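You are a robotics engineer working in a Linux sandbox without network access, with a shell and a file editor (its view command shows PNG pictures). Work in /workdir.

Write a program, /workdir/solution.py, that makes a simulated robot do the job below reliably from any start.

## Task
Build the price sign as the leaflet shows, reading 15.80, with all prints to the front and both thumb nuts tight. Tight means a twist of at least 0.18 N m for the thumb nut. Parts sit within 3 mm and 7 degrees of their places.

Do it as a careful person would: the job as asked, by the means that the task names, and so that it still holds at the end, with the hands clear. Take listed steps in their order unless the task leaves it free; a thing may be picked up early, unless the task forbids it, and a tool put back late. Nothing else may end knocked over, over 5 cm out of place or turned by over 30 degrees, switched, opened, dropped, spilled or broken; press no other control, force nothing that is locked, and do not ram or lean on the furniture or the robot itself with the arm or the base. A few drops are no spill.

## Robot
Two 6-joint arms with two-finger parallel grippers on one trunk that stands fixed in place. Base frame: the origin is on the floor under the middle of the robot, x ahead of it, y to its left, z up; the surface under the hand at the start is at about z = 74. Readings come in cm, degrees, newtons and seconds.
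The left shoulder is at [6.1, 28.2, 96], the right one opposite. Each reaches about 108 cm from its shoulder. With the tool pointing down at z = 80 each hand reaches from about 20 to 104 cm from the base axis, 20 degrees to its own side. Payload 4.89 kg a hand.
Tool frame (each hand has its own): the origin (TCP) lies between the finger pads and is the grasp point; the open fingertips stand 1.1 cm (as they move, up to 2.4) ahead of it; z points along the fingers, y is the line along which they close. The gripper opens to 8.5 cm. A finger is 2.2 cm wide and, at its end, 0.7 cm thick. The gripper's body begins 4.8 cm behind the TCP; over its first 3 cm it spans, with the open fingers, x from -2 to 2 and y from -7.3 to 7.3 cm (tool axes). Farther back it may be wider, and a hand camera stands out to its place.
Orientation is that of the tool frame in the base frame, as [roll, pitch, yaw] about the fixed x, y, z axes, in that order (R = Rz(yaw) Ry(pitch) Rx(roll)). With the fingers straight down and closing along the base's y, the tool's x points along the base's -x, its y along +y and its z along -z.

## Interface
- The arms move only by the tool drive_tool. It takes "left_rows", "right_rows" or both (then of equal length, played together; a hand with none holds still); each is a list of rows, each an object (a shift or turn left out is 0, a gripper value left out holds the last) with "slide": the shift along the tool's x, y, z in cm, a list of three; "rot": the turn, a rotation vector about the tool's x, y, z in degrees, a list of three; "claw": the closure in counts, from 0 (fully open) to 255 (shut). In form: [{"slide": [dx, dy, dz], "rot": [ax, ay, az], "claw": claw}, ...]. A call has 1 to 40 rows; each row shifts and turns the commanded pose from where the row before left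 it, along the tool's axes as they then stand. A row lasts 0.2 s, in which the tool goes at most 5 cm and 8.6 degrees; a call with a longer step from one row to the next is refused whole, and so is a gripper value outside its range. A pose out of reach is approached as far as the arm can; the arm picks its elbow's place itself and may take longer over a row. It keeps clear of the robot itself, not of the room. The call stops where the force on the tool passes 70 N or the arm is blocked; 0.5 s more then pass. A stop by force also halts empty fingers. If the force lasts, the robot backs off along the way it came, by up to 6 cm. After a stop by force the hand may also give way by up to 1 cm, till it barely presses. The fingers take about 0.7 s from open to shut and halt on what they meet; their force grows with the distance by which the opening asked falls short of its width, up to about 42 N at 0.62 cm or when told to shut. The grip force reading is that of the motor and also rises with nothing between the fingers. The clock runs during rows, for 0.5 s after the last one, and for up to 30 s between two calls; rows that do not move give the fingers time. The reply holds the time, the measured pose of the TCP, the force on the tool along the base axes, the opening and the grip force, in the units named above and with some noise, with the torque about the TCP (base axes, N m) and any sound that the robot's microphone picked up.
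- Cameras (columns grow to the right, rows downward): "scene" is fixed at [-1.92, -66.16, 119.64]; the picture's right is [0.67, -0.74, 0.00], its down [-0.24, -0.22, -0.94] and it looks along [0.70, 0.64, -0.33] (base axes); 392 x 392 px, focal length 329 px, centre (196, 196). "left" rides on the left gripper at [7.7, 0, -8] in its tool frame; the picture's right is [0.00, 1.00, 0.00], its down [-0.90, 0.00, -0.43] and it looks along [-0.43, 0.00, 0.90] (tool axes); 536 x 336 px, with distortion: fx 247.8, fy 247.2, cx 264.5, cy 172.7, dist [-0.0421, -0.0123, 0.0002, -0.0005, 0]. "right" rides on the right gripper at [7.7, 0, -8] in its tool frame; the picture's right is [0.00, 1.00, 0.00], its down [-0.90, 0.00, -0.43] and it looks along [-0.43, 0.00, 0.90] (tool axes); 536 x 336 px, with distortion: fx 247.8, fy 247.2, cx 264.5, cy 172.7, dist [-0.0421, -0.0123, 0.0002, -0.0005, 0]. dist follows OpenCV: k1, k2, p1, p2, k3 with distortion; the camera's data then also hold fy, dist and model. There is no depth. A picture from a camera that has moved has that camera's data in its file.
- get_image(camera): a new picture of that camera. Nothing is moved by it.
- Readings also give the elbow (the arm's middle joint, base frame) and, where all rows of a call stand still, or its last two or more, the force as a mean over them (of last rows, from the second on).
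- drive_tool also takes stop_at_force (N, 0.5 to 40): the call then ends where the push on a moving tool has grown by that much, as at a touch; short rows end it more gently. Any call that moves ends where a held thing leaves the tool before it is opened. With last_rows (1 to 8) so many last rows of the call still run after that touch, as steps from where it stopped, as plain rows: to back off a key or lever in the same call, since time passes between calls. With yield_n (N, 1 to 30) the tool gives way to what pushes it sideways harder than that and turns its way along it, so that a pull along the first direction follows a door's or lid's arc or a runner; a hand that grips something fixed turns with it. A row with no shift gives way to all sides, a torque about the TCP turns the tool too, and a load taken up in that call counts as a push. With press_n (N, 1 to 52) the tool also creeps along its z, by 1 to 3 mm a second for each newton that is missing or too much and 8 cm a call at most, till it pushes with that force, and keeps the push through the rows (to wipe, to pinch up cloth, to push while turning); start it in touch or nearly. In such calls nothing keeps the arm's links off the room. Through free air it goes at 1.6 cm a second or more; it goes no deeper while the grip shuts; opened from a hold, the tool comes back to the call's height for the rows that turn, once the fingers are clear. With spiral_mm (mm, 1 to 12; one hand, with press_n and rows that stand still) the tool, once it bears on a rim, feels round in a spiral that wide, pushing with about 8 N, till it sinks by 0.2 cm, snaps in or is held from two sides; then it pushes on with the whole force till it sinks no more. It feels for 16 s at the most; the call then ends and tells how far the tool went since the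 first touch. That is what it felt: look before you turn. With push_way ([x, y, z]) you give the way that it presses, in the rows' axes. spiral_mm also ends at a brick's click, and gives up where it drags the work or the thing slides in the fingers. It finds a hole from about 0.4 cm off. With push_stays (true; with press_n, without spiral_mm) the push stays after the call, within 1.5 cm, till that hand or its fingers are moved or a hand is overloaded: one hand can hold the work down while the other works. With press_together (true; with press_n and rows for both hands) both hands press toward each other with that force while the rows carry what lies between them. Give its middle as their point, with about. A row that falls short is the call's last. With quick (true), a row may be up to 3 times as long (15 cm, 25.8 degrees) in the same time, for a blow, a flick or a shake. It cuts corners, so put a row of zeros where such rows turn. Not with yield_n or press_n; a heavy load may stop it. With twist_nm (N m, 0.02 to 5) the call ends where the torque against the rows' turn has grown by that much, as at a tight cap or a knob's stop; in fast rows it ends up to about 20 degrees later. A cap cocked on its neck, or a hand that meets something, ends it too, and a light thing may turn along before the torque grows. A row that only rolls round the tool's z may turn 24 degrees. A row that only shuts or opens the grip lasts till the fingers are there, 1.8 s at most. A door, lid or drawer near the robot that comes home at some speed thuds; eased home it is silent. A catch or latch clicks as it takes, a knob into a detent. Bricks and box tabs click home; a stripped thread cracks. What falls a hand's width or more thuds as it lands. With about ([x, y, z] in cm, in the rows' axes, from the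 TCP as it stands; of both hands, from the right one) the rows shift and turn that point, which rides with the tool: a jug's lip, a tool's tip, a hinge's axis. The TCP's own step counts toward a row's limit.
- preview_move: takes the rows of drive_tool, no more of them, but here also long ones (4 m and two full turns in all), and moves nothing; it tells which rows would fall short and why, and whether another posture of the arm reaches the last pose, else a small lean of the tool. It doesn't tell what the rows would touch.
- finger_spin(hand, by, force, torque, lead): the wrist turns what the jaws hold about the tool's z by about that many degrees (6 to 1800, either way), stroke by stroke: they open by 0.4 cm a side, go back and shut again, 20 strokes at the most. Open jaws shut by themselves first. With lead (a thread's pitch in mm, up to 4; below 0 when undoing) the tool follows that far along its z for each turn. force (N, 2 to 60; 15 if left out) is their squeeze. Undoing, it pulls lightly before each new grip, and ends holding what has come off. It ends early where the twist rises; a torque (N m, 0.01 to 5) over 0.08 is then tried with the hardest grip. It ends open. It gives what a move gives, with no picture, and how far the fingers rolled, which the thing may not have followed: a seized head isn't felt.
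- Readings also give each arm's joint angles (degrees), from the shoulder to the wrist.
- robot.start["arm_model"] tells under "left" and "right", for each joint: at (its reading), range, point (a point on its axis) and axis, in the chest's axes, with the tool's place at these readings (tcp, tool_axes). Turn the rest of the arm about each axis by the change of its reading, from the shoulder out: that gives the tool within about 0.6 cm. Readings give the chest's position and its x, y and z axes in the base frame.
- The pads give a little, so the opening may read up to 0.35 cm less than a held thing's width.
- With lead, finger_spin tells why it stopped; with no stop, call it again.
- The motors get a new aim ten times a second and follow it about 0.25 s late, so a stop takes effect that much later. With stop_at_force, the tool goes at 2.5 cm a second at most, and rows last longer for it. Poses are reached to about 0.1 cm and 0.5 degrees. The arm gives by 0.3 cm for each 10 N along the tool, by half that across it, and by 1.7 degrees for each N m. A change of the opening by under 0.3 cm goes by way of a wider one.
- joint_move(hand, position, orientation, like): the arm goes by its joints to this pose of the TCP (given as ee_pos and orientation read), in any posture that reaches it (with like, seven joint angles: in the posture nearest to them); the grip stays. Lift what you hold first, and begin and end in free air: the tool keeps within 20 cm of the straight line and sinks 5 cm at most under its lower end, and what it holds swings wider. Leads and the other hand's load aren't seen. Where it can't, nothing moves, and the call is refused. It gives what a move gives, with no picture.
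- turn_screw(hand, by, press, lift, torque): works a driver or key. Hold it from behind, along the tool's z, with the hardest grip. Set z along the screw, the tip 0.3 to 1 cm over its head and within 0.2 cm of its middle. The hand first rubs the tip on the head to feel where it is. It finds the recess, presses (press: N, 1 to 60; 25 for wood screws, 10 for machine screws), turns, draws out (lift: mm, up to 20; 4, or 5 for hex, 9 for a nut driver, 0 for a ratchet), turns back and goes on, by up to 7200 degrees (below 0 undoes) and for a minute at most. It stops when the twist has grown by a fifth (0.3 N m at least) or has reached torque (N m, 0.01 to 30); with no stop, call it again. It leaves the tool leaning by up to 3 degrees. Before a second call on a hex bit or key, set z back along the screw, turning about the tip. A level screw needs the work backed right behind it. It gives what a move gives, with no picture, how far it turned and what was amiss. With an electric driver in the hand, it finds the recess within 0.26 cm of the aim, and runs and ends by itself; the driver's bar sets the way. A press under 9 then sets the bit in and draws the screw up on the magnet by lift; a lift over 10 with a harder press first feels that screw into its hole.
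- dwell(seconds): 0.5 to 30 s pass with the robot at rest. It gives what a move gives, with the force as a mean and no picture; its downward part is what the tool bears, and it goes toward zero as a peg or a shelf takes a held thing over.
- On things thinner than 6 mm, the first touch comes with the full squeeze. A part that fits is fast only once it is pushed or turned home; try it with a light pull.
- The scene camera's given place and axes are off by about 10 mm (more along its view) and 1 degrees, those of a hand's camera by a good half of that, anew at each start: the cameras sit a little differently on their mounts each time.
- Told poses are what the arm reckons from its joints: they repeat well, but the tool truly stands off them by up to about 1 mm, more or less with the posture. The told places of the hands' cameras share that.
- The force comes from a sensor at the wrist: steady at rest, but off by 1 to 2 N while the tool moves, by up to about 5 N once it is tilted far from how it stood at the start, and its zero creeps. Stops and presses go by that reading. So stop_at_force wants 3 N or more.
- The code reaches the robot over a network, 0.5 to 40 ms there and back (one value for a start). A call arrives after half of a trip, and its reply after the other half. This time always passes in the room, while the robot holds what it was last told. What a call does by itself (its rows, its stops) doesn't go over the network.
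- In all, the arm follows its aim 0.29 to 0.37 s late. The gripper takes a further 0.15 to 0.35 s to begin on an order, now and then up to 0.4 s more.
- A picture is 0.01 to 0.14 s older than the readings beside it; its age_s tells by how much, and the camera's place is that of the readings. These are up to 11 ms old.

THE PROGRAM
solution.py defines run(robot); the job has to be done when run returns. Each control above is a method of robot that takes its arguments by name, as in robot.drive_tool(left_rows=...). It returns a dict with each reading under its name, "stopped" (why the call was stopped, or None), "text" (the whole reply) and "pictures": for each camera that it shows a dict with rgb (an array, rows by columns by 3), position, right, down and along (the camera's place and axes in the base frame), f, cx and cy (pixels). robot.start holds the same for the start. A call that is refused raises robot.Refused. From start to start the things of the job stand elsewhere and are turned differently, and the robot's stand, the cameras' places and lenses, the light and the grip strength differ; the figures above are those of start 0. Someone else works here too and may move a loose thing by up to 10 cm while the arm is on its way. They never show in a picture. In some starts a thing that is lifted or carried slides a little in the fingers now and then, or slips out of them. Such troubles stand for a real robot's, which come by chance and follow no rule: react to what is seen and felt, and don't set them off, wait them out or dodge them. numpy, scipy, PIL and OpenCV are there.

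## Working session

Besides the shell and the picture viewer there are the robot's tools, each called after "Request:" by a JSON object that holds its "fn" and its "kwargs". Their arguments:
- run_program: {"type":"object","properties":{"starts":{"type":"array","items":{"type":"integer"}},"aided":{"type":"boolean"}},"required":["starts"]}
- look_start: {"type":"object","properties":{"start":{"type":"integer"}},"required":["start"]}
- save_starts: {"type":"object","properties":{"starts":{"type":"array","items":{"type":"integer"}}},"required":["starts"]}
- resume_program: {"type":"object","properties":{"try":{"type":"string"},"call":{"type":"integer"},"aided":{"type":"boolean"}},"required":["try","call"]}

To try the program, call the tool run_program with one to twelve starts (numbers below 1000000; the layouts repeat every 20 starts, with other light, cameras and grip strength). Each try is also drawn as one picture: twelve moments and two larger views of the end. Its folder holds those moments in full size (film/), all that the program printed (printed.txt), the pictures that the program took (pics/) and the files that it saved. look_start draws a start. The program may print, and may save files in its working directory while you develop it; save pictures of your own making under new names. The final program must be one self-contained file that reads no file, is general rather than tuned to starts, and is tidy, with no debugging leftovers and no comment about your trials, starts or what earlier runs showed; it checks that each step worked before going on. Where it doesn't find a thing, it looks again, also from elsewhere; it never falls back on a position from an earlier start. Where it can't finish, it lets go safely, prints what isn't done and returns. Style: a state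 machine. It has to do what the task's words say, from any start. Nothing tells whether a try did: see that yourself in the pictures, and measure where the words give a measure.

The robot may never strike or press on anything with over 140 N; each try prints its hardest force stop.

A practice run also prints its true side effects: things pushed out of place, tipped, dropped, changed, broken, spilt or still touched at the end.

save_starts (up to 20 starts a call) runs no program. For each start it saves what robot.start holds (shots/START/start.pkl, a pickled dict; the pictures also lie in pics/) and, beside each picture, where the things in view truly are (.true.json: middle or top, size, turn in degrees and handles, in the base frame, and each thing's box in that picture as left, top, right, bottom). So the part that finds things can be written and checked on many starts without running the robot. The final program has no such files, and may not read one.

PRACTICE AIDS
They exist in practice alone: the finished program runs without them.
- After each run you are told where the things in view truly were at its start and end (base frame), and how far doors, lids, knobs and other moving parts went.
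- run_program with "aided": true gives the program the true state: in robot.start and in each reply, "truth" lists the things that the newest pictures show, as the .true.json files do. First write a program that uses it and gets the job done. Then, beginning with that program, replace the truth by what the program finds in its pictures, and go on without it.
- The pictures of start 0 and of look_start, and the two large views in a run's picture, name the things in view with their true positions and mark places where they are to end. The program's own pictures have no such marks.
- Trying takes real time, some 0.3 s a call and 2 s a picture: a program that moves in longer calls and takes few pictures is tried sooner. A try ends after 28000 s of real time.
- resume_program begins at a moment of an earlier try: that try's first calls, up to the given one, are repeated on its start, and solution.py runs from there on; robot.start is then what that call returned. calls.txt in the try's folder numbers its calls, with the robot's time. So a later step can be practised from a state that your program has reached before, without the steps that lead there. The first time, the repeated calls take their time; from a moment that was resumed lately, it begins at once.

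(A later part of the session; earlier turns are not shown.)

```bash
cd /workdir; cat src/m_job.py
```

```text
# ---------------------------------------------------------------- the job

class Handling:
    """How a kind of part is handled. grip: height of the grasp point over its foot; width: its size between
    the fingers; seat: height of its place over the table. Over that place, it first meets the sign at entry,
    and has gone in once it is below slack. beside: the way to a bare spot as high as the place."""

    def __init__(self, grip, width, seat, entry, slack, beside=None):
        self.grip, self.width, self.seat, self.entry, self.slack, self.beside = grip, width, seat, entry, slack, beside
        self.hover = max(entry, PLATE + TILE_HEIGHT - seat) + SAG + 1.7


HANDLING = {'tile': Handling(7.0, 0.8, PLATE, 1.2, 0.6, (0, 2.2)), 'post': Handling(14.5, 2.0, PLATE, 2.8, 1.8, (0, 3)),
            'bar': Handling(2.6, 1.8, 8.8, 11.2, 3.0), 'board': Handling(7.2, 0.4, 10.2, 9.8, 3.0),
            'rail': Handling(2.55, 2.4, 17.6, 2.4, 1.0), 'nut': Handling(2.7, 2.56, 18.8, 1.2, 0.85, (3, 0)),
            'star': Handling(8.0, 0.4, 18.8, 1.4, 0.65, (3.5, 0))}
STEPS = [(name, x) for name, x in POCKETS.items()] + \
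        [('post', -POST_X), ('post', POST_X), ('bar', 0), ('board', 0), ('rail', 0),
         ('nut', -POST_X), ('nut', POST_X), ('star', 0)]
HOMES = {'left': planar(31, 38, 112, 0) @ DOWN, 'right': planar(33, -48, 112, 0) @ DOWN}
SURVEY = {'left': ((43, 29, 12), (72, 29, 0), (56, 6, 12)), 'right': ((43, -33, 12), (72, -31, 0), (71, -6, 0))}
UNKNOWN_HEIGHT = TABLE_HEIGHT + 26
NUDGES = ((0, 0.14), (0, -0.14), (0.17, 0), (-0.17, 0))
PROBED_TO = {'bar': 0.25, 'board': 0.25, 'rail': 1.6}
POSE_DOUBT = spread(0.03, 0.03, 0.03, 0.06, 0.06, 0.06)
MOUNT_DOUBT = spread(0.6, 0.6, 0.6, 1.5, 1.5, 1.5)
LEEWAY = {'star': 0.2}
GROOVED = ('bar', 'board')
SLOT_STEPS = step_grid((1.5, 31), STILL, STILL, STILL, STILL, STILL)
SEAT_STEPS = step_grid(STILL, STILL, (1.4, 15), (6, 7), (4, 5), STILL)
ASKEW_STEPS = step_grid((0.3, 3), STILL, (0.6, 5), (4, 3), (21, 15), STILL)
MOST_SETBACKS = 12
MOST_PINCHES = 12
MOST_DOUBTS = 4
MOST_OFFERS = 5
MOST_REFITS = 8
MEETING_SPOTS, MEETING_HEIGHT = [(x, y) for x in (48, 56, 64) for y in (-10, 0, 10)], TABLE_HEIGHT + 27
HELD_STEPS = step_grid((0.6, 7), (0.4, 5), (0.3, 3), (8, 5), STILL, (3, 5))
NUT_TWIST = 0.26
UPRIGHT_NUT = 0.77
OVERTRAVEL = 0.8


class Grip:
    """A way to hold a part: the arm, the tool's pose in the part's frame, and the turn of the part in its seat."""

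    def __init__(self, arm, flip, lean, height, seat_yaw):
        self.arm, self.seat_yaw, self.key = arm, seat_yaw, (arm.side, flip, lean, seat_yaw)
        self.hold = planar(0, 0, height, flip) @ turn('y', lean) @ DOWN
        self.room, self.score = -99.0, -99.0


def taken(views):
    """Those of the pictures that could be taken."""
    return [view for view in views if view is not None]


class Job:
    """A state machine: each state is a method that returns the name of the next."""

    def __init__(self, robot):
        self.robot, self.scene = robot, Scene()
        self.arms = {side: Arm(robot, side) for side in ('left', 'right')}
        self.state, self.arm = 'survey', self.other(self.surveyor('left'))
        self.floor = UNKNOWN_HEIGHT
        self.base, self.calibrated, self.overview, self.rounds = None, False, [], 0
        self.unread, self.lost, self.resume, self.refound = [], None, None, None
        self.fitted, self.unconfirmed, self.shaken, self.refits = {}, [], False, 0
        self.setbacks, self.doubts, self.failed_grips, self.barred = 0, 0, [], []
        self.part, self.grip, self.side_view = None, None, None
        self.leads, self.false_leads, self.oriented = [], [], False
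        self.pinch, self.pinched, self.giver, self.offers = None, [], None, 0

    def advance(self):
        try:
            self.state = getattr(self, self.state)()
        except (Trouble, self.robot.Refused, ValueError) as trouble:
            if isinstance(trouble, ValueError): note('VALUEERROR', __import__('traceback').format_exc())
            self.state = self.setback(trouble)

    def setback(self, trouble):
        """The state in which to go on after something went wrong."""
        self.count(trouble)
        if self.state in ('give_up', 'release', 'finish'):
            return 'release' if self.state == 'give_up' else 'end'
        if self.setbacks > MOST_SETBACKS:
            return 'give_up'
        if self.giver is not None and self.arm.load is not None:
            return 'part_hands'
        if self.arm.lost_load:
            return 'recover'
        if self.arm.load is not None:
            return 'set_down' if self.pinch else 'put_back'
        if self.part is not None:
            return 'withdraw'
        return 'search' if self.lost else 'read' if self.unread else 'choose' if self.fitted else 'survey'

    def count(self, trouble):
        say(f'{self.state}: {trouble}')
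        note('SETBACK', self.state, trouble)
        self.setbacks += 1

    # ------------------------------------------------------------ helpers

    @property
    def step(self):
        """The number of the first step that is not done."""
        return min(set(range(len(STEPS) + 1)) - set(self.fitted))

    @property
    def how(self):
        return HANDLING[self.part.kind]

    @property
    def both_arms(self):
        return self.arm, self.other(self.arm)

    def obstacles(self, arm, *skip):
        idle = [Body([box('unknown', (-5, 10.5), both(16), (-40, 2.5))], home)
                for side, home in HOMES.items() if side != arm.side]
        bodies = self.scene.things + self.scene.walls() + (self.scene.hand or idle)
        return Obstacles([body for body in bodies if body not in skip], self.floor)

    def other(self, arm):
        return self.arms['left' if arm.side == 'right' else 'right']

    def use(self, arm):
        """Send the other arm home and go on with this one."""
        if self.arm is not arm:
            self.go_home(self.arm)
        self.arm = arm

    def handicap(self, arm):
        """What speaks against an arm: that it had no way to a viewpoint, or that its camera is overexposed."""
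        return 2.0 * self.barred.count(arm) + 1.8 * arm.camera.dazzled

    def arms_for(self, y):
        """Both arms; first the one against which less speaks, else that on this side of the table."""
        return sorted(self.both_arms, key=lambda arm: (self.handicap(arm), -y * HOMES[arm.side][1, 3]))

    def go_home(self, arm):
        if gap(arm.pose, HOMES[arm.side])[0] > 3:
            arm.travel(HOMES[arm.side], self.obstacles(arm))

    def stand_up(self):
        """Raise the empty hand, and bring it upright if it leans far."""
        arm = self.arm
        arm.draw_up(np.clip(TABLE_HEIGHT + 32 - arm.aim[2, 3], 0, 8), self.obstacles(arm))
        arm.get_clear(self.obstacles(arm))
        if lean_of(arm.aim) > 35:
            spot = np.clip(arm.aim[:3, 3], (42, -35, max(TABLE_HEIGHT + 30, self.floor + 5)), (65, 35, np.inf))
            arm.travel(frame(spot) @ DOWN, self.obstacles(arm), shift(x=15) @ HOMES[arm.side], HOMES[arm.side])

    def peek(self, target, yaw, distances, leans, turns=(0,)):
        """A picture of the target from the first viewpoint that the arm can get to; None if there is none."""
        arm, obstacles = self.arm, self.obstacles(self.arm)
        inward = -np.sign(HOMES[arm.side][1, 3])
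        choices = [(i + 1.5 * j + abs(more) / 15 + aside / 5, distance, lean, more, aside)
                   for i, distance in enumerate(distances) for j, lean in enumerate(leans)
                   for more in turns for aside in (0, 5, 10)]
        for _, distance, lean, more, aside in sorted(choices):
            path = arm.route(shift(y=inward * aside) @ arm.facing(target, yaw + more, distance, lean), obstacles)
            if path is not None:
                arm.follow(path)
                arm.insist(arm.stopped in (None, FELL_SHORT))
                return arm.look()
        return None

    def study(self, *viewpoints):
        view = self.peek(*viewpoints)
        if view is None:
            self.barred.append(self.arm)
            raise Trouble(f'the {self.arm.side} arm has no free way to a viewpoint')
        return view

    def wide_views(self, spot):
        return taken(self.peek((spot[0] + dx, spot[1] + dy, TABLE_HEIGHT), yaw, (38, 43, 34, 49, 54), (lean, lean - 12),
                               (0, 20, -20)) for dx, dy, yaw, lean in ((-3, -9, -10, 0), (3, 9, 10, 15)))

    def back_views(self):
        """Pictures of what the sign hides from the robot's side."""
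        behind = max((apply(self.base.pose, (0, y, 0)) for y in (-8, 8)), key=lambda spot: spot[0])
        yaw = wrap(yaw_of(self.base.pose) + 90, 180)
        return taken(self.peek(behind, yaw + more, (38, 43, 49), (0, 12), (0, 20, -20)) for more in (-100, 100))

    def surveyor(self, side):
        """The arm that looks over that side of the table."""
        return min(self.arms.values(), key=lambda arm: (arm.camera.dazzled, arm.side != side))

    def look_over(self):
        """Pictures of the whole table from both hands; each round takes them from elsewhere."""
        back, yaw = ((0, 0), (5, 20), (3, -20))[self.rounds % 3]
        self.rounds, self.overview = self.rounds + 1, []
        for side, spots in SURVEY.items():
            self.use(self.surveyor(side))
            arm, views = self.arm, []
            for x, y, lean in spots:
                y *= 1.0 if arm.side == side else 0.6
                path = arm.route(planar(x - back, y, 109, yaw) @ turn('y', lean) @ DOWN, self.obstacles(arm))
                if path is not None:
                    arm.follow(path)
                    arm.insist(arm.stopped in (None, FELL_SHORT))
                views.append(arm.look())
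            if not arm.camera.balanced:
                arm.camera.balance(views, PALETTE[TABLE] / table_colour(views))
            self.overview += views

    def seek(self, thing, then):
        if thing is self.part and (thing.astray or thing.kind not in PATCHES):
            thing.astray = True
            raise Trouble(f'the {thing.name} is not where it was')
        self.count(f'the {thing.name} is not where it was')
        self.lost, self.resume = thing, then
        return 'search' if self.setbacks <= MOST_SETBACKS else 'give_up'

    def seat(self, yaw, dx=0.0, dy=0.0):
        return self.base.pose @ planar(STEPS[self.step][1] + dx, dy, self.how.seat, yaw)

    def over(self, place, height):
        """The tool's pose that has the held part at that height over a place."""
        return shift(z=height) @ place @ inv(self.arm.load.pose)

    def lower(self, place, entry, clear=0.0):
        """Feel the held part down to a place, slowly from over the entry on, or from the height clear if that is more;
        gives the height at which it stops. Between the posts it stops just short, for a push would spread them."""
        arm, foot, height = self.arm, self.arm.load.pose[:3, 3], max(entry + SAG, clear)
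        start = self.over(place, height)
        if start[2, 3] > arm.aim[2, 3]:
            arm.rise(start[2, 3] - arm.aim[2, 3], 0.7)
        if arm.slide(start, 1.0, stop_at_force=8):
            arm.settle(start, foot, 0.05)
            level, kind = shift(z=-height) @ arm.aim, self.part.kind
            probed = kind in PROBED_TO and place[2, 3] > TABLE_HEIGHT + RACK_RIM
            if not probed or (arm.probe(shift(z=PROBED_TO[kind]) @ level) and kind not in GROOVED):
                arm.feel(shift(z=-OVERTRAVEL) @ level)
        note('stopped', str(arm.stopped)[:20], arm.force, arm.torque, brief(inv(place) @ arm.pose @ arm.load.pose))
        return apply(arm.pose, foot)[2] - place[2, 3]

    def gauge(self, height):
        """Touch the held part, which stopped at that height, down beside its place to learn how far it has slid
        in the fingers."""
        (dx, dy), entry = self.how.beside, self.how.entry
        spot = self.seat(self.grip.seat_yaw, -dx if STEPS[self.step][1] > 0 else dx, dy)
        slid = self.lower(spot, entry, height + entry + 0.3)
        note('SLID', slid)
        if slid > 3.9:
            raise Trouble(f'the {self.part.name} meets something on its way down')
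        self.arm.load.pose = self.arm.load.pose @ shift(z=-slid)
        return slid

    def let_go(self, pose, carrier):
        """Open the fingers, at first only so far that they catch the part if it rocks, and rise.
        The star may tip in its pocket, so they close in on it once more without a squeeze."""
        part, arm, width = self.part, self.arm, self.arm.held_width
        part.pose, part.carrier, arm.load = pose, carrier, None
        self.scene.things.append(part)
        for play in (0.35, 0.15, 0.5) if part.kind == 'star' else (0.35,):
            arm.open(width + play, wait=4)
        arm.open(width + (PINCH_GAP if self.pinch else 1.4))
        if self.pinch or lean_of(arm.pose) > 30:
            arm.back_off(6.0)
        elif part.kind != 'nut' or carrier is not self.base:
            arm.rise(part.height - self.how.grip + 5.0)

    def grips(self, arm):
        """The ways for the arm to hold the part, best first."""
        part, how, options = self.part, self.how, []
        now, later = self.obstacles(arm, part), self.obstacles(arm, part, *self.scene.hand)
        seat_yaws = {'post': (180 * (STEPS[self.step][1] > 0),), 'bar': (0, 180), 'rail': (0, 180), 'nut': (0, 180)}

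        def ease(T, obstacles, rise, wanted):
            there = arm.reach(T)
            if there is None or arm.reach(shift(z=rise) @ T) is None:
                return -99.0, -99.0
            joints = there[0]
            room = arm.room([T], obstacles, joints, opening=how.width + 1.4)[0]
            return room, min(room, wanted) - 0.002 * abs(joints[5]) - 0.01 * max(0, 60 - joints[2])

        flips = (180, 0, 90, 270, 45, 135, 225, 315) if part.kind == 'nut' else (180, 0)
        leans = (0,) if part.kind in ('bar', 'rail', 'nut') else (0, -8, 8, -15, 15, -22, 22)
        for flip, lean, yaw in product(flips, leans, seat_yaws.get(part.kind, (0,))):
            grip = Grip(arm, flip, lean, how.grip, yaw - flip * (part.kind == 'nut'))
            here, first = ease(part.pose @ grip.hold, now, 8, 1.8)
            there, second = ease(self.seat(grip.seat_yaw) @ grip.hold, later, how.hover + 2, 1.0)
            grip.room = min(here, there)
            grip.score = first + second - 0.03 * abs(lean) - 1.5 * self.failed_grips.count(grip.key)
            options.append(grip)
        return sorted(options, key=lambda grip: -grip.score)

    def best_arm(self):
        def fitness(arm):
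            across = max(0.0, -np.sign(HOMES[arm.side][1, 3]) * self.part.pose[1, 3])
            return self.grips(arm)[0].score - 0.04 * across + 0.1 * (arm is self.arm) - self.handicap(arm)

        return max(self.arms.values(), key=fitness)

    def near_seat(self, reach):
        return np.linalg.norm(self.part.pose[:2, 3] - self.seat(0)[:2, 3]) < reach

    # ------------------------------------------------------------ states: getting to know the table
< truncated lines 303-383 >
...uble('no tile reads ' + ', '.join(sorted(absent)))
        if self.unread:
            return 'read'
        self.setbacks = 0
        return 'choose'

    def search(self):
        """Find a thing that has been moved: from above its old place, else from all over the table."""
        scene, thing = self.scene, self.lost
        x, y = thing.pose[:2, 3]
        yaws = (0,) if thing.kind == 'nut' else yaw_of(thing.pose) + np.arange(-75, 76, 3)
        views = self.wide_views((x, y))
        found = bool(views) and scene.locate(thing, Map(views, (x - 32, x + 32), (y - 32, y + 32)), yaws, 0.9, 13.0)
        note('search', thing.kind, found, [(round(m[0], 2), brief(m[2])[[0, 1, 5]]) for m in thing.matches], error(self, thing))
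        if not found and self.arm.load is None:
            self.look_over()
            found = scene.locate(thing, scene.map(self.overview), yaws, 0.85)
        if not found:
            self.resume = 'read' if self.unread else 'choose'
            if self.part is thing or (self.part and self.part.carrier is thing and self.setbacks > 3):
                self.part.astray, self.lost = True, None
            raise Trouble(f'the {thing.name} was not found')
        if self.resume == 'choose' and self.part and self.setbacks > 1:
            self.part.astray |= np.linalg.norm(thing.pose[:2, 3] - (x, y)) < 1
        self.lost, self.refound = None, thing
        return self.resume

    # ------------------------------------------------------------ states: one part after the other

    def choose(self):
        if self.step == len(STEPS):
            return 'finish'
        if self.lost is not None:
            return 'search'
        name, x = STEPS[self.step]
        if self.part is None and self.shaken and self.refits < MOST_REFITS:
            return 'inspect'
        if self.part is None:
            spot = apply(self.base.pose, (x, 0, 0))
            waiting = [t for t in self.scene.things if t.name == name and not t.placed]
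            self.part = min(waiting, key=lambda t: np.linalg.norm(t.pose[:3, 3] - spot))
        if self.giver is not None:
            return 'hand_over'
        if self.part.astray:
            return 'recover'
        self.use(self.best_arm())
        return 'find'

    def find(self):
        """Look at the part from the side."""
        part = self.part
        yaw = 0 if part.root.kind == 'nut' else wrap(yaw_of(part.root.pose) + 90, 180)
        self.side_view = self.study(apply(part.pose, (0, 0, 0.6 * part.height)), yaw, (20, 24, 28, 34), (0, -10),
                                    (0, 25, -25, 50, -50))
        support = self.scene.refine(part.root, [self.side_view], 1.2)
        note('found', self.arm.side, support, error(self, part))
        return 'approach' if support > SURE else self.seek(part.root, 'choose')

    def approach(self):
        """Bring the open fingers over the part, and measure it from there."""
        scene, part, arm, how = self.scene, self.part, self.arm, self.how
        arm.open(how.width + 2.4)
        rise = part.height - how.grip + (7.5 if part.kind in ('bar', 'rail') else 4.0)
        for self.grip in self.grips(arm)[:6]:
            path = arm.route(shift(z=rise) @ part.pose @ self.grip.hold, self.obstacles(arm))
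            if path is not None and self.grip.room > 0.1:
                break
            self.failed_grips.append(self.grip.key)
        else:
            part.astray |= self.setbacks > 1
            raise Trouble(f'the {arm.side} hand has no free way to the {part.name}')
        arm.insist(arm.follow(path))
        view = arm.look()
        check(self, 'above')
        body, views = scene.whole(part.root), [self.side_view, view]
        fit = Fit(views, {body: spread(1, 1, 0.05, 0.1, 0.1, 3)}, scene.around(part.root), slip=POSE_DOUBT,
                  reaches=(5, 3, 2.5))
        supports = [fit.support(body, v) for v in views]
        if (supports[1] if part.astray else min(supports)) < 0.35:
            note('above', *supports)
            return self.seek(part.root, 'choose')
        if part.kind == 'nut' and part.carrier is None and not part.astray and supports[0] < UPRIGHT_NUT:
            part.astray = True
            raise Trouble('the nut does not seem to stand upright')
        told = view.tool @ inv(view.slip) @ inv(view.tool) @ body.pose
        scene.move(part.root, planar(*told[:3, 3], yaw_of(told)))
        note('above', self.grip.key, self.grip.room, *supports, error(self, part))
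        if part.carrier not in (None, self.base):
            scene.align(views, part.carrier)
            support, miss = scene.measure(part, views, SLOT_STEPS, spread(0.5, 0.03, 0.03, 0.1, 0.1, 0.3))
            note('own', support, brief(miss))
            if support < 0.3 and self.setbacks:
                part.astray = True
                return self.seek(part, 'choose')
            if abs(miss[0, 3]) > 0.25 and part.kind != 'post':
                part.pose = part.pose @ shift(miss[0, 3])
        if part.kind == 'nut' and part.carrier is self.base:
            return 'tighten'
        angle = groove_turn(views, part) if part.kind == 'post' else 0
        if angle:
            part.pose = part.pose @ turn('z', angle)
            self.count('the groove of the post faces another way')
            return 'approach' if self.setbacks <= MOST_SETBACKS else 'give_up'
        return 'grasp'

    def grasp(self):
        part, arm, how = self.part, self.arm, self.how
        goal = planar(*part.pose[:3, 3], yaw_of(part.pose)) @ self.grip.hold
        arm.open(how.width + (3.0 if part.carrier is self.base else 1.4))
        arm.insist(arm.slide(shift(z=1.5) @ goal, 1.0, stop_at_force=8) and arm.feel(goal, 8, 0.3))
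        arm.settle(goal, within=0.08)
        arm.shut()
        if not how.width - 0.3 < arm.opening < how.width + 0.3:
            raise Trouble(f'the fingers did not close on the {part.name}')
        note('gripped', arm.opening, arm.squeeze, arm.force)
        if part.home is None and not part.astray:
            part.home = part.carrier, inv(part.root.pose) @ part.pose if part.carrier else part.pose
        part.astray = False
        self.scene.things.remove(part)
        arm.load = Body(part.solids, frame((inv(arm.pose) @ part.pose)[:3, 3] * (1, 0, 1), self.grip.hold[:3, :3].T))
        arm.held_width = how.width
        if self.giver is not None:
            return 'part_hands'
        depth = how.entry + 1.5 if self.near_seat(1.5) else 4.0 if part.kind == 'post' else 3.0
        arm.insist(arm.slide(shift(z=depth) @ arm.aim, 0.5, stop_at_force=12))
        look(self, 'lifted')
        return 'carry'

    def carry(self):
        """Bring the part over its place and see that the base is still there; a broad part would hide it."""
        arm, obstacles = self.arm, self.obstacles(self.arm)
        near = np.sign(apply(inv(self.base.pose), arm.chain.points[0])[1])
        asides = (7 * near, -7 * near, 0) if self.part.kind in ('bar', 'rail') else (0,)
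        for margin, aside in product((ROOM, TIGHT_ROOM), asides):
            goal = self.over(self.seat(self.grip.seat_yaw, 0, aside), self.how.hover)
            path = arm.route(goal, obstacles, margin=margin)
            if path is not None:
                break
        else:
            raise Trouble(f'the {arm.side} arm has no free way to the sign')
        arm.insist(arm.follow(path))
        found = self.scene.confirm(self.base, arm.look())
        check(self, 'carried')
        note('base', float(found), error(self, self.base))
        if not found and self.refound is not self.base:
            return self.seek(self.base, 'carry')
        if aside:
            arm.insist(arm.slide(self.over(self.seat(self.grip.seat_yaw), self.how.hover), 2.0))
        return 'insert'

    def insert(self):
        """Feel the part down into its place. If it stops early, see whether it only hangs lower in the fingers;
        if one end caught on a post, move it away from that; else try a little to each side."""
        part, how, arm = self.part, self.how, self.arm
        nudges, dx, dy, stride, free = list(NUDGES), 0.0, 0.0, 0.0, arm.torque
        for _ in range(7):
            place = self.seat(self.grip.seat_yaw, dx, dy)
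            height = self.lower(place, how.entry)
            if height > how.slack and how.beside and height - self.gauge(height) < how.slack:
                height = self.lower(place, how.entry)
            look(self, 'inserted')
            if height < 0.15 - OVERTRAVEL:
                raise Trouble(f'nothing bears the {part.name}')
            if height < how.slack:
                self.let_go(self.seat(self.grip.seat_yaw), self.base)
                return 'tighten' if part.kind == 'nut' else 'verify'
            tipping = (arm.torque - free) @ self.base.pose[:3, 1]
            note('tipping', tipping)
            if part.kind in GROOVED and abs(tipping) > 0.7 * TOUCH_TORQUE:
                stride = -stride / 2 if stride * tipping < 0 else stride or 0.14 * np.sign(tipping)
                dx += stride
            elif nudges:
                dx, dy = nudges.pop(0)
            else:
                break
        raise Trouble(f'the {part.name} does not go in')

    def tighten(self):
        """Spin the nut down, then make sure by a slow turn that it holds the twist."""
        arm, how = self.arm, self.how
        goal = shift(z=0.5) @ self.part.pose @ self.grip.hold
        arm.open(how.width + 1.4)
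        arm.insist(arm.feel(goal, 12, 0.3))
        arm.settle(goal, within=0.06)
        for calls in range(7):
            arm.read(self.robot.finger_spin(hand=arm.side, by=1800, force=15, torque=0.35, lead=1.0))
            arm.aim = arm.pose
            note('spin', arm.text.split('\n')[-3:], brief(arm.pose))
            if arm.stopped or calls > 1:
                arm.shut()
                if arm.opening < how.width - 0.5:
                    raise Trouble('the nut is not on its stud')
                before = heading(arm.pose)
                arm.follow(between(arm.aim, arm.aim @ turn('z', 30), 30), twist_nm=NUT_TWIST)
                tight = 'torque grew' in (arm.stopped or '')
                note('check', arm.opening, str(arm.stopped)[:150], before - heading(arm.pose))
                arm.open(how.width + 1.4)
                if tight:
                    arm.rise(4.0)
                    return 'verify'
        raise Trouble('the nut does not get tight')

    def verify(self):
        """Measure from above and from the side how the part sits in the sign."""
        scene, part = self.scene, self.part
        target, yaw = apply(part.pose, (0, 0, 0.5 * part.height)), wrap(yaw_of(self.base.pose) + 90, 180)
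        views = taken([self.arm.look(), self.peek(target, yaw, (24, 28, 33), (-22, -10), (0, 20, -20, 40, -40))])
        check(self, 'verify')
        scene.align(views, self.base)
        share, miss = scene.measure(part, views, SEAT_STEPS, spread(0.15, 0.1, 0.5, 2, 1.5, 1))
        middle = np.array([0, 0, part.height / 2])
        offset = np.abs(apply(miss, middle) - middle).max()
        leans = [scene.post_lean(post, views) for post in scene.every('post') if part.kind in GROOVED]
        angle = gap(miss, np.eye(4))[1] + (part.kind == 'post' and groove_turn(views, part) or 0)
        note('verify', share, brief(miss), np.array(leans), error(self, part))
        if share < 0.35 or offset > LEEWAY.get(part.kind, 0.25) or angle > 6 or np.abs(leans).max(initial=0) > 0.2:
            note('VERIFY FAILED')
            self.doubts += 1
            if self.doubts <= MOST_DOUBTS:
                part.astray = share < 0.35 or offset > 1.0
                part.pose = part.pose @ miss if part.astray else self.seat(self.grip.seat_yaw, 0.8 * sum(leans))
                raise Trouble(f'the {part.name} does not sit right')
            self.unconfirmed.append(part.name)
        self.fitted[self.step], part.placed, self.part = part, True, None
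        self.shaken |= self.step == len(POCKETS)
        self.setbacks, self.doubts, self.refound = 0, 0, None
        self.failed_grips, self.barred, self.false_leads, self.pinched = [], [], [], []
        return 'choose'

    def inspect(self):
        """After the last tile and after a fall, see whether a fitted part has been knocked askew;
        such a part is fitted anew."""
        scene, yaw, self.shaken = self.scene, wrap(yaw_of(self.base.pose) + 90, 180), False
        views = taken(self.peek(apply(self.base.pose, (0, 0, 6)), yaw + more, (28, 32, 37), (-22, -10), (0, 15, -15))
                      for more in (-25, 25))
        scene.align(views, self.base)
        for step, part in list(self.fitted.items()) if len(views) > 1 else ():
            share, miss = scene.measure(part, views, ASKEW_STEPS, spread(0.3, 0.1, 0.3, 2, 4, 1))
            note('inspect', part.name, share, brief(miss), error(self, part))
            if share < 0.2 or (share > 0.35 and tilt_of(miss) > 4):
                say(f'inspect: the {part.name} is askew')
                part.placed, part.astray, self.refits = False, share < 0.2 or abs(miss[0, 2]) > 0.1, self.refits + 1
                part.pose = part.pose @ miss if part.astray else part.pose
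                del self.fitted[step]
        return 'choose'

    # ------------------------------------------------------------ states: putting things right

    def withdraw(self):
        """Open the empty fingers and rise, to begin the step anew."""
        arm = self.arm
        if self.grip is not None:
            self.failed_grips.append(self.grip.key)
        arm.open(max(arm.opening + 0.6, self.how.width + 1.4))
        self.stand_up()
        return 'choose'

    def put_back(self):
        """Set the part down, so that it can be measured and taken afresh."""
        scene, part, arm = self.scene, self.part, self.arm
        if self.setbacks > 2:
            self.failed_grips.append(self.grip.key)
        arm.rise(np.clip(TABLE_HEIGHT + 36 - arm.aim[2, 3], 0, 3), 0.7)
        places = [] if part.kind == 'post' or part.home is None else [(part.home[0], part.home_pose)]
        places += [(None, T) for T in scene.free_places(part, shift(z=TABLE_HEIGHT), arm.pose @ arm.load.pose)[:8]]
        hover, obstacles = self.how.hover if part.kind == 'tile' else 5.5, self.obstacles(arm)
        for (carrier, place), margin in product(places, (ROOM, TIGHT_ROOM)):
            path = arm.route(self.over(place, hover), obstacles, margin=margin)
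            if path is not None:
                break
        else:
            raise Trouble(f'the {arm.side} arm has no free way to a place for the {part.name}')
        arm.insist(arm.follow(path))
        if carrier is not None:
            scene.confirm(carrier, arm.look())
            place = part.home_pose
        self.lower(place, 0.0 if carrier is None else RACK_RIM - RACK_FLOOR)
        self.let_go(place, carrier)
        return 'choose'
```

```bash
cd /workdir; cat src/n_rescue.py src/p_end.py; cat tools/state.py
```

```text
    # ------------------------------------------------------------ states: a part that has fallen

    def recover(self):
        """Look from high up for a part that has slipped out or is not where it should be."""
        scene, arm, part, how = self.scene, self.arm, self.part, self.how
        if arm.load is not None:
            part.pose, arm.load = arm.pose @ arm.load.pose, None
            if part.home is not None and np.linalg.norm((part.home_pose - part.pose)[:2, 3]) < 2.5:
                part.pose = part.home_pose
        if part in scene.things:
            scene.things.remove(part)
        part.carrier, part.astray, self.pinch, self.grip = None, True, None, None
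        self.shaken = part.kind in ('tile', 'post')
        self.floor = TABLE_HEIGHT + max(12, how.seat + how.entry + part.height + 2)
        arm.draw_up(np.clip(self.floor + 4 - arm.aim[2, 3], 0.5, 10), self.obstacles(arm))
        near = part.middle
        self.stand_up()
        self.use(self.arms_for(near[1] if abs(near[1]) > 14 else 0)[0])
        self.arm.open(8.5)
        searches = [self.wide_views(near)]
        if self.false_leads:
            searches.append(self.back_views())
            self.look_over()
            searches.append(self.overview)
        leads = [lead for views in searches if views for lead in Silhouette(part, views, scene).candidates(near)]
        leads.append((part.pose, LEAST_MERIT))
        note('leads', *[np.r_[part.middle_at(pose), merit] for pose, merit in leads])

        def promise(lead):
            spot, merit = part.middle_at(lead[0]), lead[1]
            followed = sum(np.linalg.norm(spot - old) < 4 for old in self.false_leads)
            return merit - 0.005 * np.linalg.norm(spot[:2] - near[:2]) - 0.15 * followed

        self.leads = [pose for pose, _ in sorted(leads, key=promise, reverse=True)[:3]]
        return 'examine'

    def examine(self):
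        """Follow the next lead, and measure from close by how the part lies."""
        scene, part = self.scene, self.part
        if not self.leads:
            raise Trouble(f'the {part.name} was not found')
        lead, size = self.leads.pop(0), np.ptp(bounds(part.solids), axis=0).max()
        spot = part.middle_at(lead)
        height = spot[2] - TABLE_HEIGHT
        self.floor = TABLE_HEIGHT + np.clip(height + min(size / 2, height) + 3, 10, 31)
        distances = max(20, 1.2 * size) + np.array([0, 4, 9, 15])
        for arm in self.arms_for(spot[1] if abs(spot[1]) > 14 else 0):
            self.use(arm)
            arm.open(8.5)
            views = taken(self.peek(spot, yaw, distances, (0, 12), (0, 25, -25, 50, -50)) for yaw in (-100, 0, 100))
            if len(views) > 1:
                break
        pose, merit = Silhouette(part, views, scene).trace(lead) if len(views) > 1 else (lead, 0.0)
        note('merit', len(views), merit)
        if not self.believable(part.middle_at(pose), merit):
            self.false_leads.append(spot)
            return 'examine'
        part.pose = pose
        if part.kind == 'bar' and tilt_of(pose) > 90:
            part.pose = pose @ shift(z=1.4) @ turn('x', 180)
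        if part.kind == 'post' and tilt_of(pose) < 10:
            part.pose = pose @ turn('z', groove_turn(views, part) or 0)
        oriented = part.kind not in PRINTED or orient(part, views)
        if not oriented and abs(pose[2, 1]) < 0.8:
            fronts = [self.peek(part.middle, heading(pose) + more, distances + 4, (-22, -12, 0), (0, 20, -20, 40, -40))
                      for more in (90, -90)]
            oriented = orient(part, taken(fronts))
        scene.things.append(part)
        self.floor, self.side_view, self.oriented = TABLE_HEIGHT, views[len(views) // 2], oriented
        traced(self, oriented)
        return 'take_up'

    def believable(self, spot, merit):
        """Whether what was traced at that spot is the part. It takes less with each false lead, but more among
        the other goods; and a like part that is known to be there is not the one."""
        if any((np.abs(twin.middle - spot) < (0.6, 0.6, 1.5)).all() for twin in self.scene.every(self.part.kind)):
            return False
        if spot[1] < self.scene.right_end:
            return merit > LEAST_MERIT + 0.05
        return merit > LEAST_MERIT - 0.01 * min(len(self.false_leads), 18)

    def take_up(self):
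        """Go on in the usual way if the part stands upright with room for the hand; else it has to be pinched."""
        part = self.part
        holder = self.scene.square_up(part) if part.kind in PRINTED else None
        note('holder', getattr(holder, 'kind', None), error(self, part))
        if part.kind == 'nut' and tilt_of(part.pose) < 10 and self.near_seat(0.4):
            part.pose, part.carrier, part.astray = self.seat(0), self.base, False
            return 'choose'
        if self.oriented and tilt_of(part.pose) < 4 and len(self.failed_grips) < 4:
            part.pose = planar(*part.pose[:3, 3], yaw_of(part.pose))
            arm = self.best_arm()
            if self.grips(arm)[0].room > 0.3:
                self.use(arm)
                part.carrier = holder
                return 'approach'
        return 'rescue'

    def fits_sign(self, arm, pinch):
        """Whether the arm can put the board or the star in its place while it holds it that way."""
        tool = self.seat(0) @ pinch.hold
        if self.part.kind in RESTS or not self.oriented or pinch.width > 1 or lean_of(tool) > 50:
            return False
        there = arm.reach(tool)
        if there is None or arm.reach(shift(z=self.how.hover + 2) @ tool) is None:
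            return False
        return arm.room([tool], self.obstacles(arm, self.part), there[0], opening=pinch.opening)[0] > 0.5

    def ranked_pinches(self):
        """The pinches of the part, each with an arm, best first."""
        part, options = self.part, []
        others = [t for t in self.scene.things if t is not part] + self.scene.walls()
        for pinch, arm in product(pinches(part, others)[:200], self.arms.values()):
            tool = part.pose @ pinch.hold
            tried = sum(gap(tool, old)[0] < 1.5 and gap(tool, old)[1] < 40 for old in self.pinched)
            across = max(0.0, -np.sign(HOMES[arm.side][1, 3]) * tool[1, 3])
            worth = pinch.merit - 0.4 * tried - max(0.01 * across, 0.04 * across - 0.45) + 0.05 * (arm is self.arm)
            if part.kind not in RESTS:
                worth += 1.2 if self.fits_sign(arm, pinch) else 1.0 * leaves_room(part, pinch)
            options.append((worth, pinch, arm))
        return [option[1:] for option in sorted(options, key=lambda option: -option[0])]

    def reach_pinch(self):
        """Bring a hand to just short of the best pinch that it has a free way to; gives that pinch, or None."""
        others, tries = self.scene.shapes(self.part), {arm: 0 for arm in self.arms.values()}
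        for pinch, arm in self.ranked_pinches():
            tool = self.part.pose @ pinch.hold
            if tries[arm] > 12 or not arm.can_pinch(tool, pinch.opening, others, -0.05):
                continue
            tries[arm] += 1
            self.use(arm)
            arm.open(pinch.opening)
            path = arm.route(tool @ shift(z=-6), self.obstacles(arm), (tool, shift(z=6) @ tool))
            if path is not None:
                self.pinched.append(tool)
                arm.insist(arm.follow(path))
                return pinch
        return None

    def rescue(self):
        """Pinch the part as it lies, and lift it."""
        part = self.part
        if len(self.pinched) >= MOST_PINCHES:
            return 'give_up'
        pinch = self.reach_pinch()
        if pinch is None:
            return 'drag'
        arm, tool = self.arm, part.pose @ pinch.hold
        direct = self.fits_sign(arm, pinch)
        note('pinch', arm.side, pinch.width, pinch.merit, 'lean', lean_of(tool), lean_of(pinch.rest @ pinch.hold), 'rest', tilt_of(pinch.rest), pinch.drop)
        arm.insist(arm.slide(tool @ shift(z=-2), 1.0, stop_at_force=8))
        arm.settle(tool @ shift(z=-2), within=0.06)
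        if not arm.feel(arm.aim @ shift(z=2)):
            arm.insist(gap(arm.pose, tool)[0] < 0.5)
            arm.back_off(finger_tip(pinch.width) - finger_tip(pinch.opening) + 0.03)
        arm.shut()
        note('pinched', arm.opening, arm.squeeze, arm.force, brief(inv(tool) @ arm.pose))
        if abs(arm.opening - pinch.width) > 0.4 + 0.05 * pinch.width:
            raise Trouble(f'the fingers did not close on the {part.name}')
        self.scene.things.remove(part)
        self.pinch, arm.held_width = pinch, pinch.width
        arm.load = Body(part.solids, frame((inv(arm.pose) @ part.pose)[:3, 3], pinch.hold[:3, :3].T))
        arm.load.pose[1, 3] = inv(pinch.hold)[1, 3]
        arm.insist(arm.slide(shift(z=5) @ arm.aim, 0.5, stop_at_force=15))
        look(self, 'lifted')
        if direct:
            self.pinch, self.grip, part.astray = None, Grip(arm, 0, 0, 0, 0), False
            return 'carry'
        self.offers = 0
        return 'set_down' if part.kind in RESTS or not leaves_room(part, pinch) else 'offer'

    def resting_places(self):
        """The free places for the pinched part that leave the hand room, best first, and last where it lay.
        Where it is to lie, the next pinch has to be in reach."""
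        part, arm, pinch = self.part, self.arm, self.pinch
        obstacles, others = self.obstacles(arm), self.scene.shapes(part)
        options = list(product(sequels(part, pinch.rest) if tilt_of(pinch.rest) > 80 else (), self.both_arms))

        def roomy(place):
            goal = self.over(place, pinch.drop)
            return arm.can_pinch(goal, pinch.opening, obstacles, 0.3) and \
                arm.room([shift(z=2.5) @ goal], obstacles, arm.reach(goal)[0])[0] > 0.3

        def hindered(place):
            return sum(not hand.can_pinch(place @ then.hold, then.opening, others, 0.5) for then, hand in options)

        places = self.scene.free_places(part, pinch.rest, arm.pose @ arm.load.pose, self.pinched[:-1])
        places = sorted(islice(filter(roomy, places), 40), key=lambda place: max(hindered(place), len(options) / 2))
        return places + [self.pinched[-1] @ inv(pinch.hold)]

    def set_down(self):
        """Bring the pinched part to its rest at a free place."""
        scene, part, arm, pinch = self.scene, self.part, self.arm, self.pinch
        obstacles = self.obstacles(arm)
        for place in self.resting_places():
            goal = self.over(place, pinch.drop)
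            clear = goal @ shift(z=-6)
            path = arm.route(shift(z=4.5) @ goal, obstacles, (goal, clear, shift(z=8) @ clear))
            if path is not None:
                break
        else:
            raise Trouble(f'the {arm.side} arm has no free way to a free place')
        arm.insist(arm.follow(path))
        if arm.slide(shift(z=1.5) @ goal, 0.5, stop_at_force=8):
            arm.settle(shift(z=1.5) @ goal, within=0.2)
            arm.feel(shift(z=-1.5 - 0.6 * (pinch.drop == 0)) @ arm.aim, 5.0)
        note('set', str(arm.stopped)[:20], arm.force, brief(inv(place) @ arm.pose @ arm.load.pose))
        look(self, 'set')
        self.let_go(place, None)
        self.stand_up()
        scene.things.remove(part)
        self.pinch, self.leads, self.failed_grips = None, [part.pose], []
        return 'examine'

    def drag(self):
        """Press a fingertip on a part that the fingers can't get round, and draw it to where there is more room."""
        scene, part = self.scene, self.part
        for (tool, way), arm in product(drags(part, scene.shapes(part))[:40], self.both_arms):
            if arm.reach(tool) is not None and arm.reach(way @ tool) is not None:
                self.use(arm)
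                arm.shut()
                path = arm.route(shift(z=6) @ tool, self.obstacles(arm), (tool, way @ tool))
                if path is not None:
                    break
        else:
            raise Trouble(f'no hand has a free way to the {part.name}')
        self.pinched.append(tool)
        note('drag', arm.side, brief(tool), way[:2, 3])
        arm.insist(arm.follow(path))
        if arm.slide(shift(z=1.0) @ tool, 0.5, stop_at_force=8) and not arm.feel(shift(z=-0.5) @ tool, 4.0):
            arm.drive(rows_through(arm.aim, line(arm.aim, way @ arm.aim, 0.4))[0], press_n=5, yield_n=10)
            arm.aim = arm.pose
            part.pose = way @ part.pose
        self.stand_up()
        scene.things.remove(part)
        self.leads = [part.pose]
        return 'examine'

    # ------------------------------------------------------------ states: from one hand to the other

    def offer(self):
        """Hold the board or the star, which can't stand by itself, upright in the air for the other hand."""
        scene, part, arm = self.scene, self.part, self.arm
        taker, options = self.other(arm), []
        for (x, y), yaw in product(MEETING_SPOTS, range(0, 360, 15)):
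            place = planar(x, y, MEETING_HEIGHT, yaw)
            joints = arm.posture(self.over(place, 0))
            if joints is not None and taker.reach(planar(x, y, MEETING_HEIGHT + 16, 0) @ DOWN) is not None:
                strain = abs(joints[4] - 90) + 0.5 * abs(joints[2] - 105) + 0.1 * abs(joints[5] - arm.joints[5])
                options.append((strain + 0.3 * max(0, abs(joints[3] - 90) - 60), place))
        arm.slide(shift(z=max(0.0, MEETING_HEIGHT - arm.aim[2, 3])) @ arm.aim, 2.0, stop_at_force=15)
        for _, place in sorted(options, key=lambda option: option[0])[:15]:
            goal = self.over(place, 0)
            path = arm.route(goal, self.obstacles(arm), [goal @ shift(z=-8)])
            if path is not None:
                break
        else:
            raise Trouble(f'the {arm.side} arm has no free way to the other hand')
        note('offer', brief(place), lean_of(goal))
        arm.insist(arm.follow(path))
        arm.settle(goal, within=0.2)
        scene.things.append(part)
        scene.hand = pieces([Body(hand_solids(arm.opening), arm.pose)])
        self.giver, self.arm = arm, taker
        return 'hand_over'

    def hand_over(self):
        """See with the free hand's camera how the other hand holds the part; take it if it is upright."""
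        scene, part, giver = self.scene, self.part, self.giver
        giver.read(self.robot.dwell(seconds=0.5))
        part.pose, self.offers = giver.pose @ giver.load.pose, self.offers + 1
        if giver.lost_load or self.offers > MOST_OFFERS:
            self.end_offer()
            return 'recover' if giver.lost_load else 'set_down'
        self.arm.open(8.5)
        far = heading(part.pose) + (90 if part.pose[:3, 1] @ giver.pose[:3, 2] < 0 else -90)
        views = taken(self.peek(part.middle, far + more, (22, 26, 30), (-22, -12, 0), (0, 15, -15))
                      for more in (-40, 40, 0))
        share, miss = scene.measure(part, views, HELD_STEPS, spread(0.5, 0.3, 0.3, 4, 2, 3))
        note('offered', len(views), share, brief(miss))
        if share < 0.35:
            raise Trouble(f'the {part.name} was not seen in the {giver.side} hand')
        part.pose = part.pose @ miss
        self.oriented = self.oriented or orient(part, views)
        giver.load.pose = inv(giver.pose) @ part.pose
        traced(self, self.oriented)
        if not self.oriented:
            raise Trouble(f'the print of the {part.name} was not seen')
        if tilt_of(part.pose) > 3:
            self.end_offer()
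            return 'offer'
        part.pose, self.side_view = planar(*part.pose[:3, 3], yaw_of(part.pose)), views[-1]
        return 'approach'

    def end_offer(self):
        """Go on with the hand that holds the part."""
        self.use(self.giver)
        self.scene.things.remove(self.part)
        self.giver, self.scene.hand = None, []

    def part_hands(self):
        """Both hands hold the part: the first lets go and leaves."""
        arm, giver = self.arm, self.giver
        if giver.load is not None:
            giver.load = None
            giver.open(self.pinch.opening)
            giver.slide(giver.aim @ shift(z=-7), 1.0, stop_at_force=30)
            arm.slide(shift(z=4) @ arm.aim, 1.0, stop_at_force=12)
        self.scene.hand = pieces([Body(hand_solids(arm.opening), arm.pose),
                                  Body(arm.load.solids, arm.pose @ arm.load.pose)])
        giver.get_clear(self.obstacles(giver))
        self.go_home(giver)
        self.giver, self.pinch, self.scene.hand = None, None, []
        return 'carry'

    # ------------------------------------------------------------ states: ending

    def give_up(self):
        """Set down what a hand still holds, and let go."""
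        if self.giver is not None:
            self.end_offer() if self.arm.load is None else self.part_hands()
        if self.arm.lost_load:
            self.arm.load = None
        if self.arm.load is not None:
            self.set_down() if self.pinch else self.put_back()
        elif self.part is not None:
            self.withdraw()
        return 'finish'

    def release(self):
        """With no way to a good place, feel what the hands hold down onto whatever is under it, and let go."""
        for arm in self.both_arms:
            if arm.load is not None:
                arm.load = None
                arm.feel(shift(z=TABLE_HEIGHT - arm.aim[2, 3]) @ arm.aim, 4.0)
                arm.open(arm.opening + PINCH_GAP)
                arm.back_off(6.0)
        return 'end'

    def finish(self):
        self.use(self.other(self.arm))
        self.go_home(self.arm)
        return 'end'

    def report(self):
        undone = [name for step, (name, _) in enumerate(STEPS) if step not in self.fitted]
        if undone:
            say('Not done; still to be fitted:', ', '.join(undone))
        if self.unconfirmed:
            say('Fitted, but not seen to sit right:', ', '.join(self.unconfirmed))
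        if not undone and not self.unconfirmed:
            say('The sign is built, and both nuts are tight.')
"""offline: load(run, statefile) -> job with a dummy robot"""
import pickle, glob, sys
import numpy as np
np.set_printoptions(precision=2, suppress=True, linewidth=200)
exec(compile(''.join(open(f).read() for f in sorted(glob.glob('/workdir/src/[a-z]_*.py'))), 'all', 'exec'))
class Dummy:
    Refused = RuntimeError
    def preview_move(self, **k): return {'text': 'ok'}
def load_state(path): return undump('/workdir/runs/' + path, Dummy())
def load_log(run): return {e[0]: e for e in pickle.load(open(f'/workdir/runs/{run}/log.pkl', 'rb'))}
```

```bash
cd /workdir; ls runs/070_start186/ | head -80; grep -n "SETBACK" runs/070_start186/notes.txt | tail -20; sed -n 296,390p src/m_job.py
```

```text
calls.txt
film
film.png
log.pkl
notes.txt
pics
printed.txt
solution.py
state_carry_106.pkl
state_carry_1134.pkl
state_carry_1173.pkl
state_carry_132.pkl
state_carry_161.pkl
state_carry_192.pkl
state_carry_219.pkl
state_carry_252.pkl
state_carry_287.pkl
state_carry_322.pkl
state_carry_356.pkl
state_carry_396.pkl
state_carry_458.pkl
state_carry_492.pkl
state_carry_524.pkl
state_carry_557.pkl
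state_carry_674.pkl
state_carry_79.pkl
state_carry_801.pkl
state_carry_870.pkl
state_carry_962.pkl
state_choose_1005.pkl
state_choose_1159.pkl
state_choose_119.pkl
state_choose_1191.pkl
state_choose_1207.pkl
state_choose_1223.pkl
state_choose_1239.pkl
state_choose_1255.pkl
state_choose_1271.pkl
state_choose_1287.pkl
state_choose_1303.pkl
state_choose_1319.pkl
state_choose_1335.pkl
state_choose_1351.pkl
state_choose_1367.pkl
state_choose_148.pkl
state_choose_176.pkl
state_choose_205.pkl
state_choose_233.pkl
state_choose_239.pkl
state_choose_266.pkl
state_choose_272.pkl
state_choose_302.pkl
state_choose_308.pkl
state_choose_336.pkl
state_choose_342.pkl
state_choose_373.pkl
state_choose_379.pkl
state_choose_473.pkl
state_choose_479.pkl
state_choose_507.pkl
state_choose_64.pkl
state_choose_657.pkl
state_choose_855.pkl
state_choose_92.pkl
state_choose_932.pkl
state_examine_1003.pkl
state_examine_1040.pkl
state_examine_1075.pkl
state_examine_1111.pkl
state_examine_1184.pkl
state_examine_1200.pkl
state_examine_1216.pkl
state_examine_1232.pkl
state_examine_1248.pkl
state_examine_1264.pkl
state_examine_1280.pkl
state_examine_1296.pkl
state_examine_1312.pkl
state_examine_1328.pkl
state_examine_1344.pkl
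539:    SETBACK grasp the left arm was stopped: stopped in row 6 (left hand): the force on the tool changed by as much as was asked; the commanded pose now lies on the row's line, as far along as the tool got
576:    SETBACK carry the part slipped out of the fingers
613:    SETBACK examine the rail was not found
751:    SETBACK examine the right arm has no free way to [ 33. -48. 112.]
778:    SETBACK examine the right arm has no free way to [ 33. -48. 112.]
805:    SETBACK examine the right arm has no free way to [ 33. -48. 112.]
832:    SETBACK examine the right arm has no free way to [ 33. -48. 112.]
859:    SETBACK examine the right arm has no free way to [ 33. -48. 112.]
886:    SETBACK examine the right arm has no free way to [ 33. -48. 112.]
913:    SETBACK examine the right arm has no free way to [ 33. -48. 112.]
940:    SETBACK examine the right arm has no free way to [ 33. -48. 112.]
967:    SETBACK examine the right arm has no free way to [ 33. -48. 112.]
994:    SETBACK examine the right arm has no free way to [ 33. -48. 112.]
1021:    SETBACK examine the right arm has no free way to [ 33. -48. 112.]
1048:    SETBACK examine the right arm has no free way to [ 33. -48. 112.]
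1075:    SETBACK examine the right arm has no free way to [ 33. -48. 112.]

        return max(self.arms.values(), key=fitness)

    def near_seat(self, reach):
        return np.linalg.norm(self.part.pose[:2, 3] - self.seat(0)[:2, 3]) < reach

    # ------------------------------------------------------------ states: getting to know the table

    def survey(self):
        scene = self.scene
        scene.things, self.floor = [], UNKNOWN_HEIGHT
        self.look_over()
        if self.calibrated:
            return 'inventory'
        scene.front_edge, scene.left_edge = table_edges(self.overview)
        for kind in ('base', 'leaflet'):
            scene.discover(kind, scene.map(self.overview), 0.8)
        if not scene.every('base'):
            raise Trouble('the base was not found')
        self.base = scene.every('base')[0]
        Fit(self.overview, {self.base: ON_TABLE}, mount=MOUNT_DOUBT / 2)
        scene.discover('post rack', scene.map(self.overview), 0.8)
        note('edge', scene.front_edge, scene.left_edge, *[f'{t.kind[:5]} {max(m[0] for m in t.matches):.2f}' for t in scene.things if not t.carrier])
        return 'calibrate'

    def calibrate(self):
        """Learn how each camera sits on its hand, from close pictures of the base."""
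        scene, base, views = self.scene, self.base, []
        self.floor = TABLE_HEIGHT + (10 if scene.every('post rack') and scene.every('leaflet') else 20)
        for arm in self.both_arms:
            self.use(arm)
            views += taken(self.peek(apply(base.pose, (0, 0, 2)), yaw, (24, 28, 32, 37), (lean, lean - 10))
                           for yaw, lean in ((-80, 15), (0, -12), (0, 25), (80, 15)))
        mounts = [arm.camera.mount for arm in self.arms.values()]
        Fit(views, {base: ON_TABLE}, scene.around(base), mount=MOUNT_DOUBT, reaches=(16, 10, 6, 3), spacing=7)
        note('label', *[label_shown(views, T) for T in (base.pose, base.pose @ turn('z', 180))])
        base.pose = max((base.pose, base.pose @ turn('z', 180)), key=lambda pose: label_shown(views, pose))
        fit = Fit(views, {base: spread(1, 1, 0.1, 0.05, 0.05, 2)}, scene.around(base), mount=MOUNT_DOUBT,
                  slip=POSE_DOUBT, reaches=(3, 2))
        note('base', brief(base.pose), *[fit.support(base, v) for v in views])
        good = [v.camera for v in views if fit.support(base, v) > 0.6]
        if any(good.count(arm.camera) < 3 for arm in self.arms.values()):
            for arm, mount in zip(self.arms.values(), mounts):
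                arm.camera.mount = mount
            raise Trouble('the close pictures of the base do not agree')
        self.calibrated = True
        return 'inventory'

    def inventory(self):
        scene = self.scene
        scene.things, strictness = [self.base], max(0.7, 1 - 0.1 * self.setbacks)
        scene.front_edge, scene.left_edge = table_edges(self.overview)
        scene.discover('leaflet', scene.map(self.overview))
        area = scene.map(self.overview)
        for kind in scene.missing():
            scene.discover(kind, area, strictness)
        note('found', scene.missing(), *[f'{t.kind[:5]} {max(m[0] for m in t.matches):.2f}' for t in scene.things[1:] if not t.carrier])
        check(self, 'inventory')
        if set(scene.missing()) - ({'leaflet'} if self.setbacks > 1 else set()):
            raise Trouble('not found: ' + ', '.join(scene.missing()))
        self.floor = TABLE_HEIGHT
        self.unread = [t for kind in ('tile rack', 'star rack', 'board rack') for t in scene.every(kind)]
        return 'read'

    def read(self):
        """Read the prints in one rack, which also tells which side is the front."""
        scene, rack = self.scene, self.unread[0]
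        self.use(self.arms_for(rack.pose[1, 3])[0])
        yaw = yaw_of(rack.pose) + 90 + (0, 12, -12)[self.setbacks % 3]
        view = self.study(apply(rack.pose, (0, 0, 4)), yaw, (24, 28), (-22, -12, 0), (0, 15, -15, 30, -30))
        support = scene.refine(rack, [view], 1.6)
        if support < SURE:
            return self.seek(rack, 'read')
        parts = scene.riders(rack)
        names = [read_front(view, part) for part in parts]
        note('read', rack.kind, support, names)
        if not any(names):
            scene.move(rack, rack.pose @ turn('z', 180))
        if not all(names):
            raise Trouble(f'the prints in the {rack.name} were not read')
        for part, name in zip(parts, names):
            part.label(name)
            part.print = print_on(view, part)
        self.unread, self.barred = self.unread[1:], []
        absent = {name for name, _ in STEPS} - {t.name for t in scene.things}
        if absent and not self.unread:
            self.unread = scene.every('tile rack')
            raise Trouble('no tile reads ' + ', '.join(sorted(absent)))
        if self.unread:
            return 'read'
        self.setbacks = 0
        return 'choose'

    def search(self):
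        """Find a thing that has been moved: from above its old place, else from all over the table."""
```

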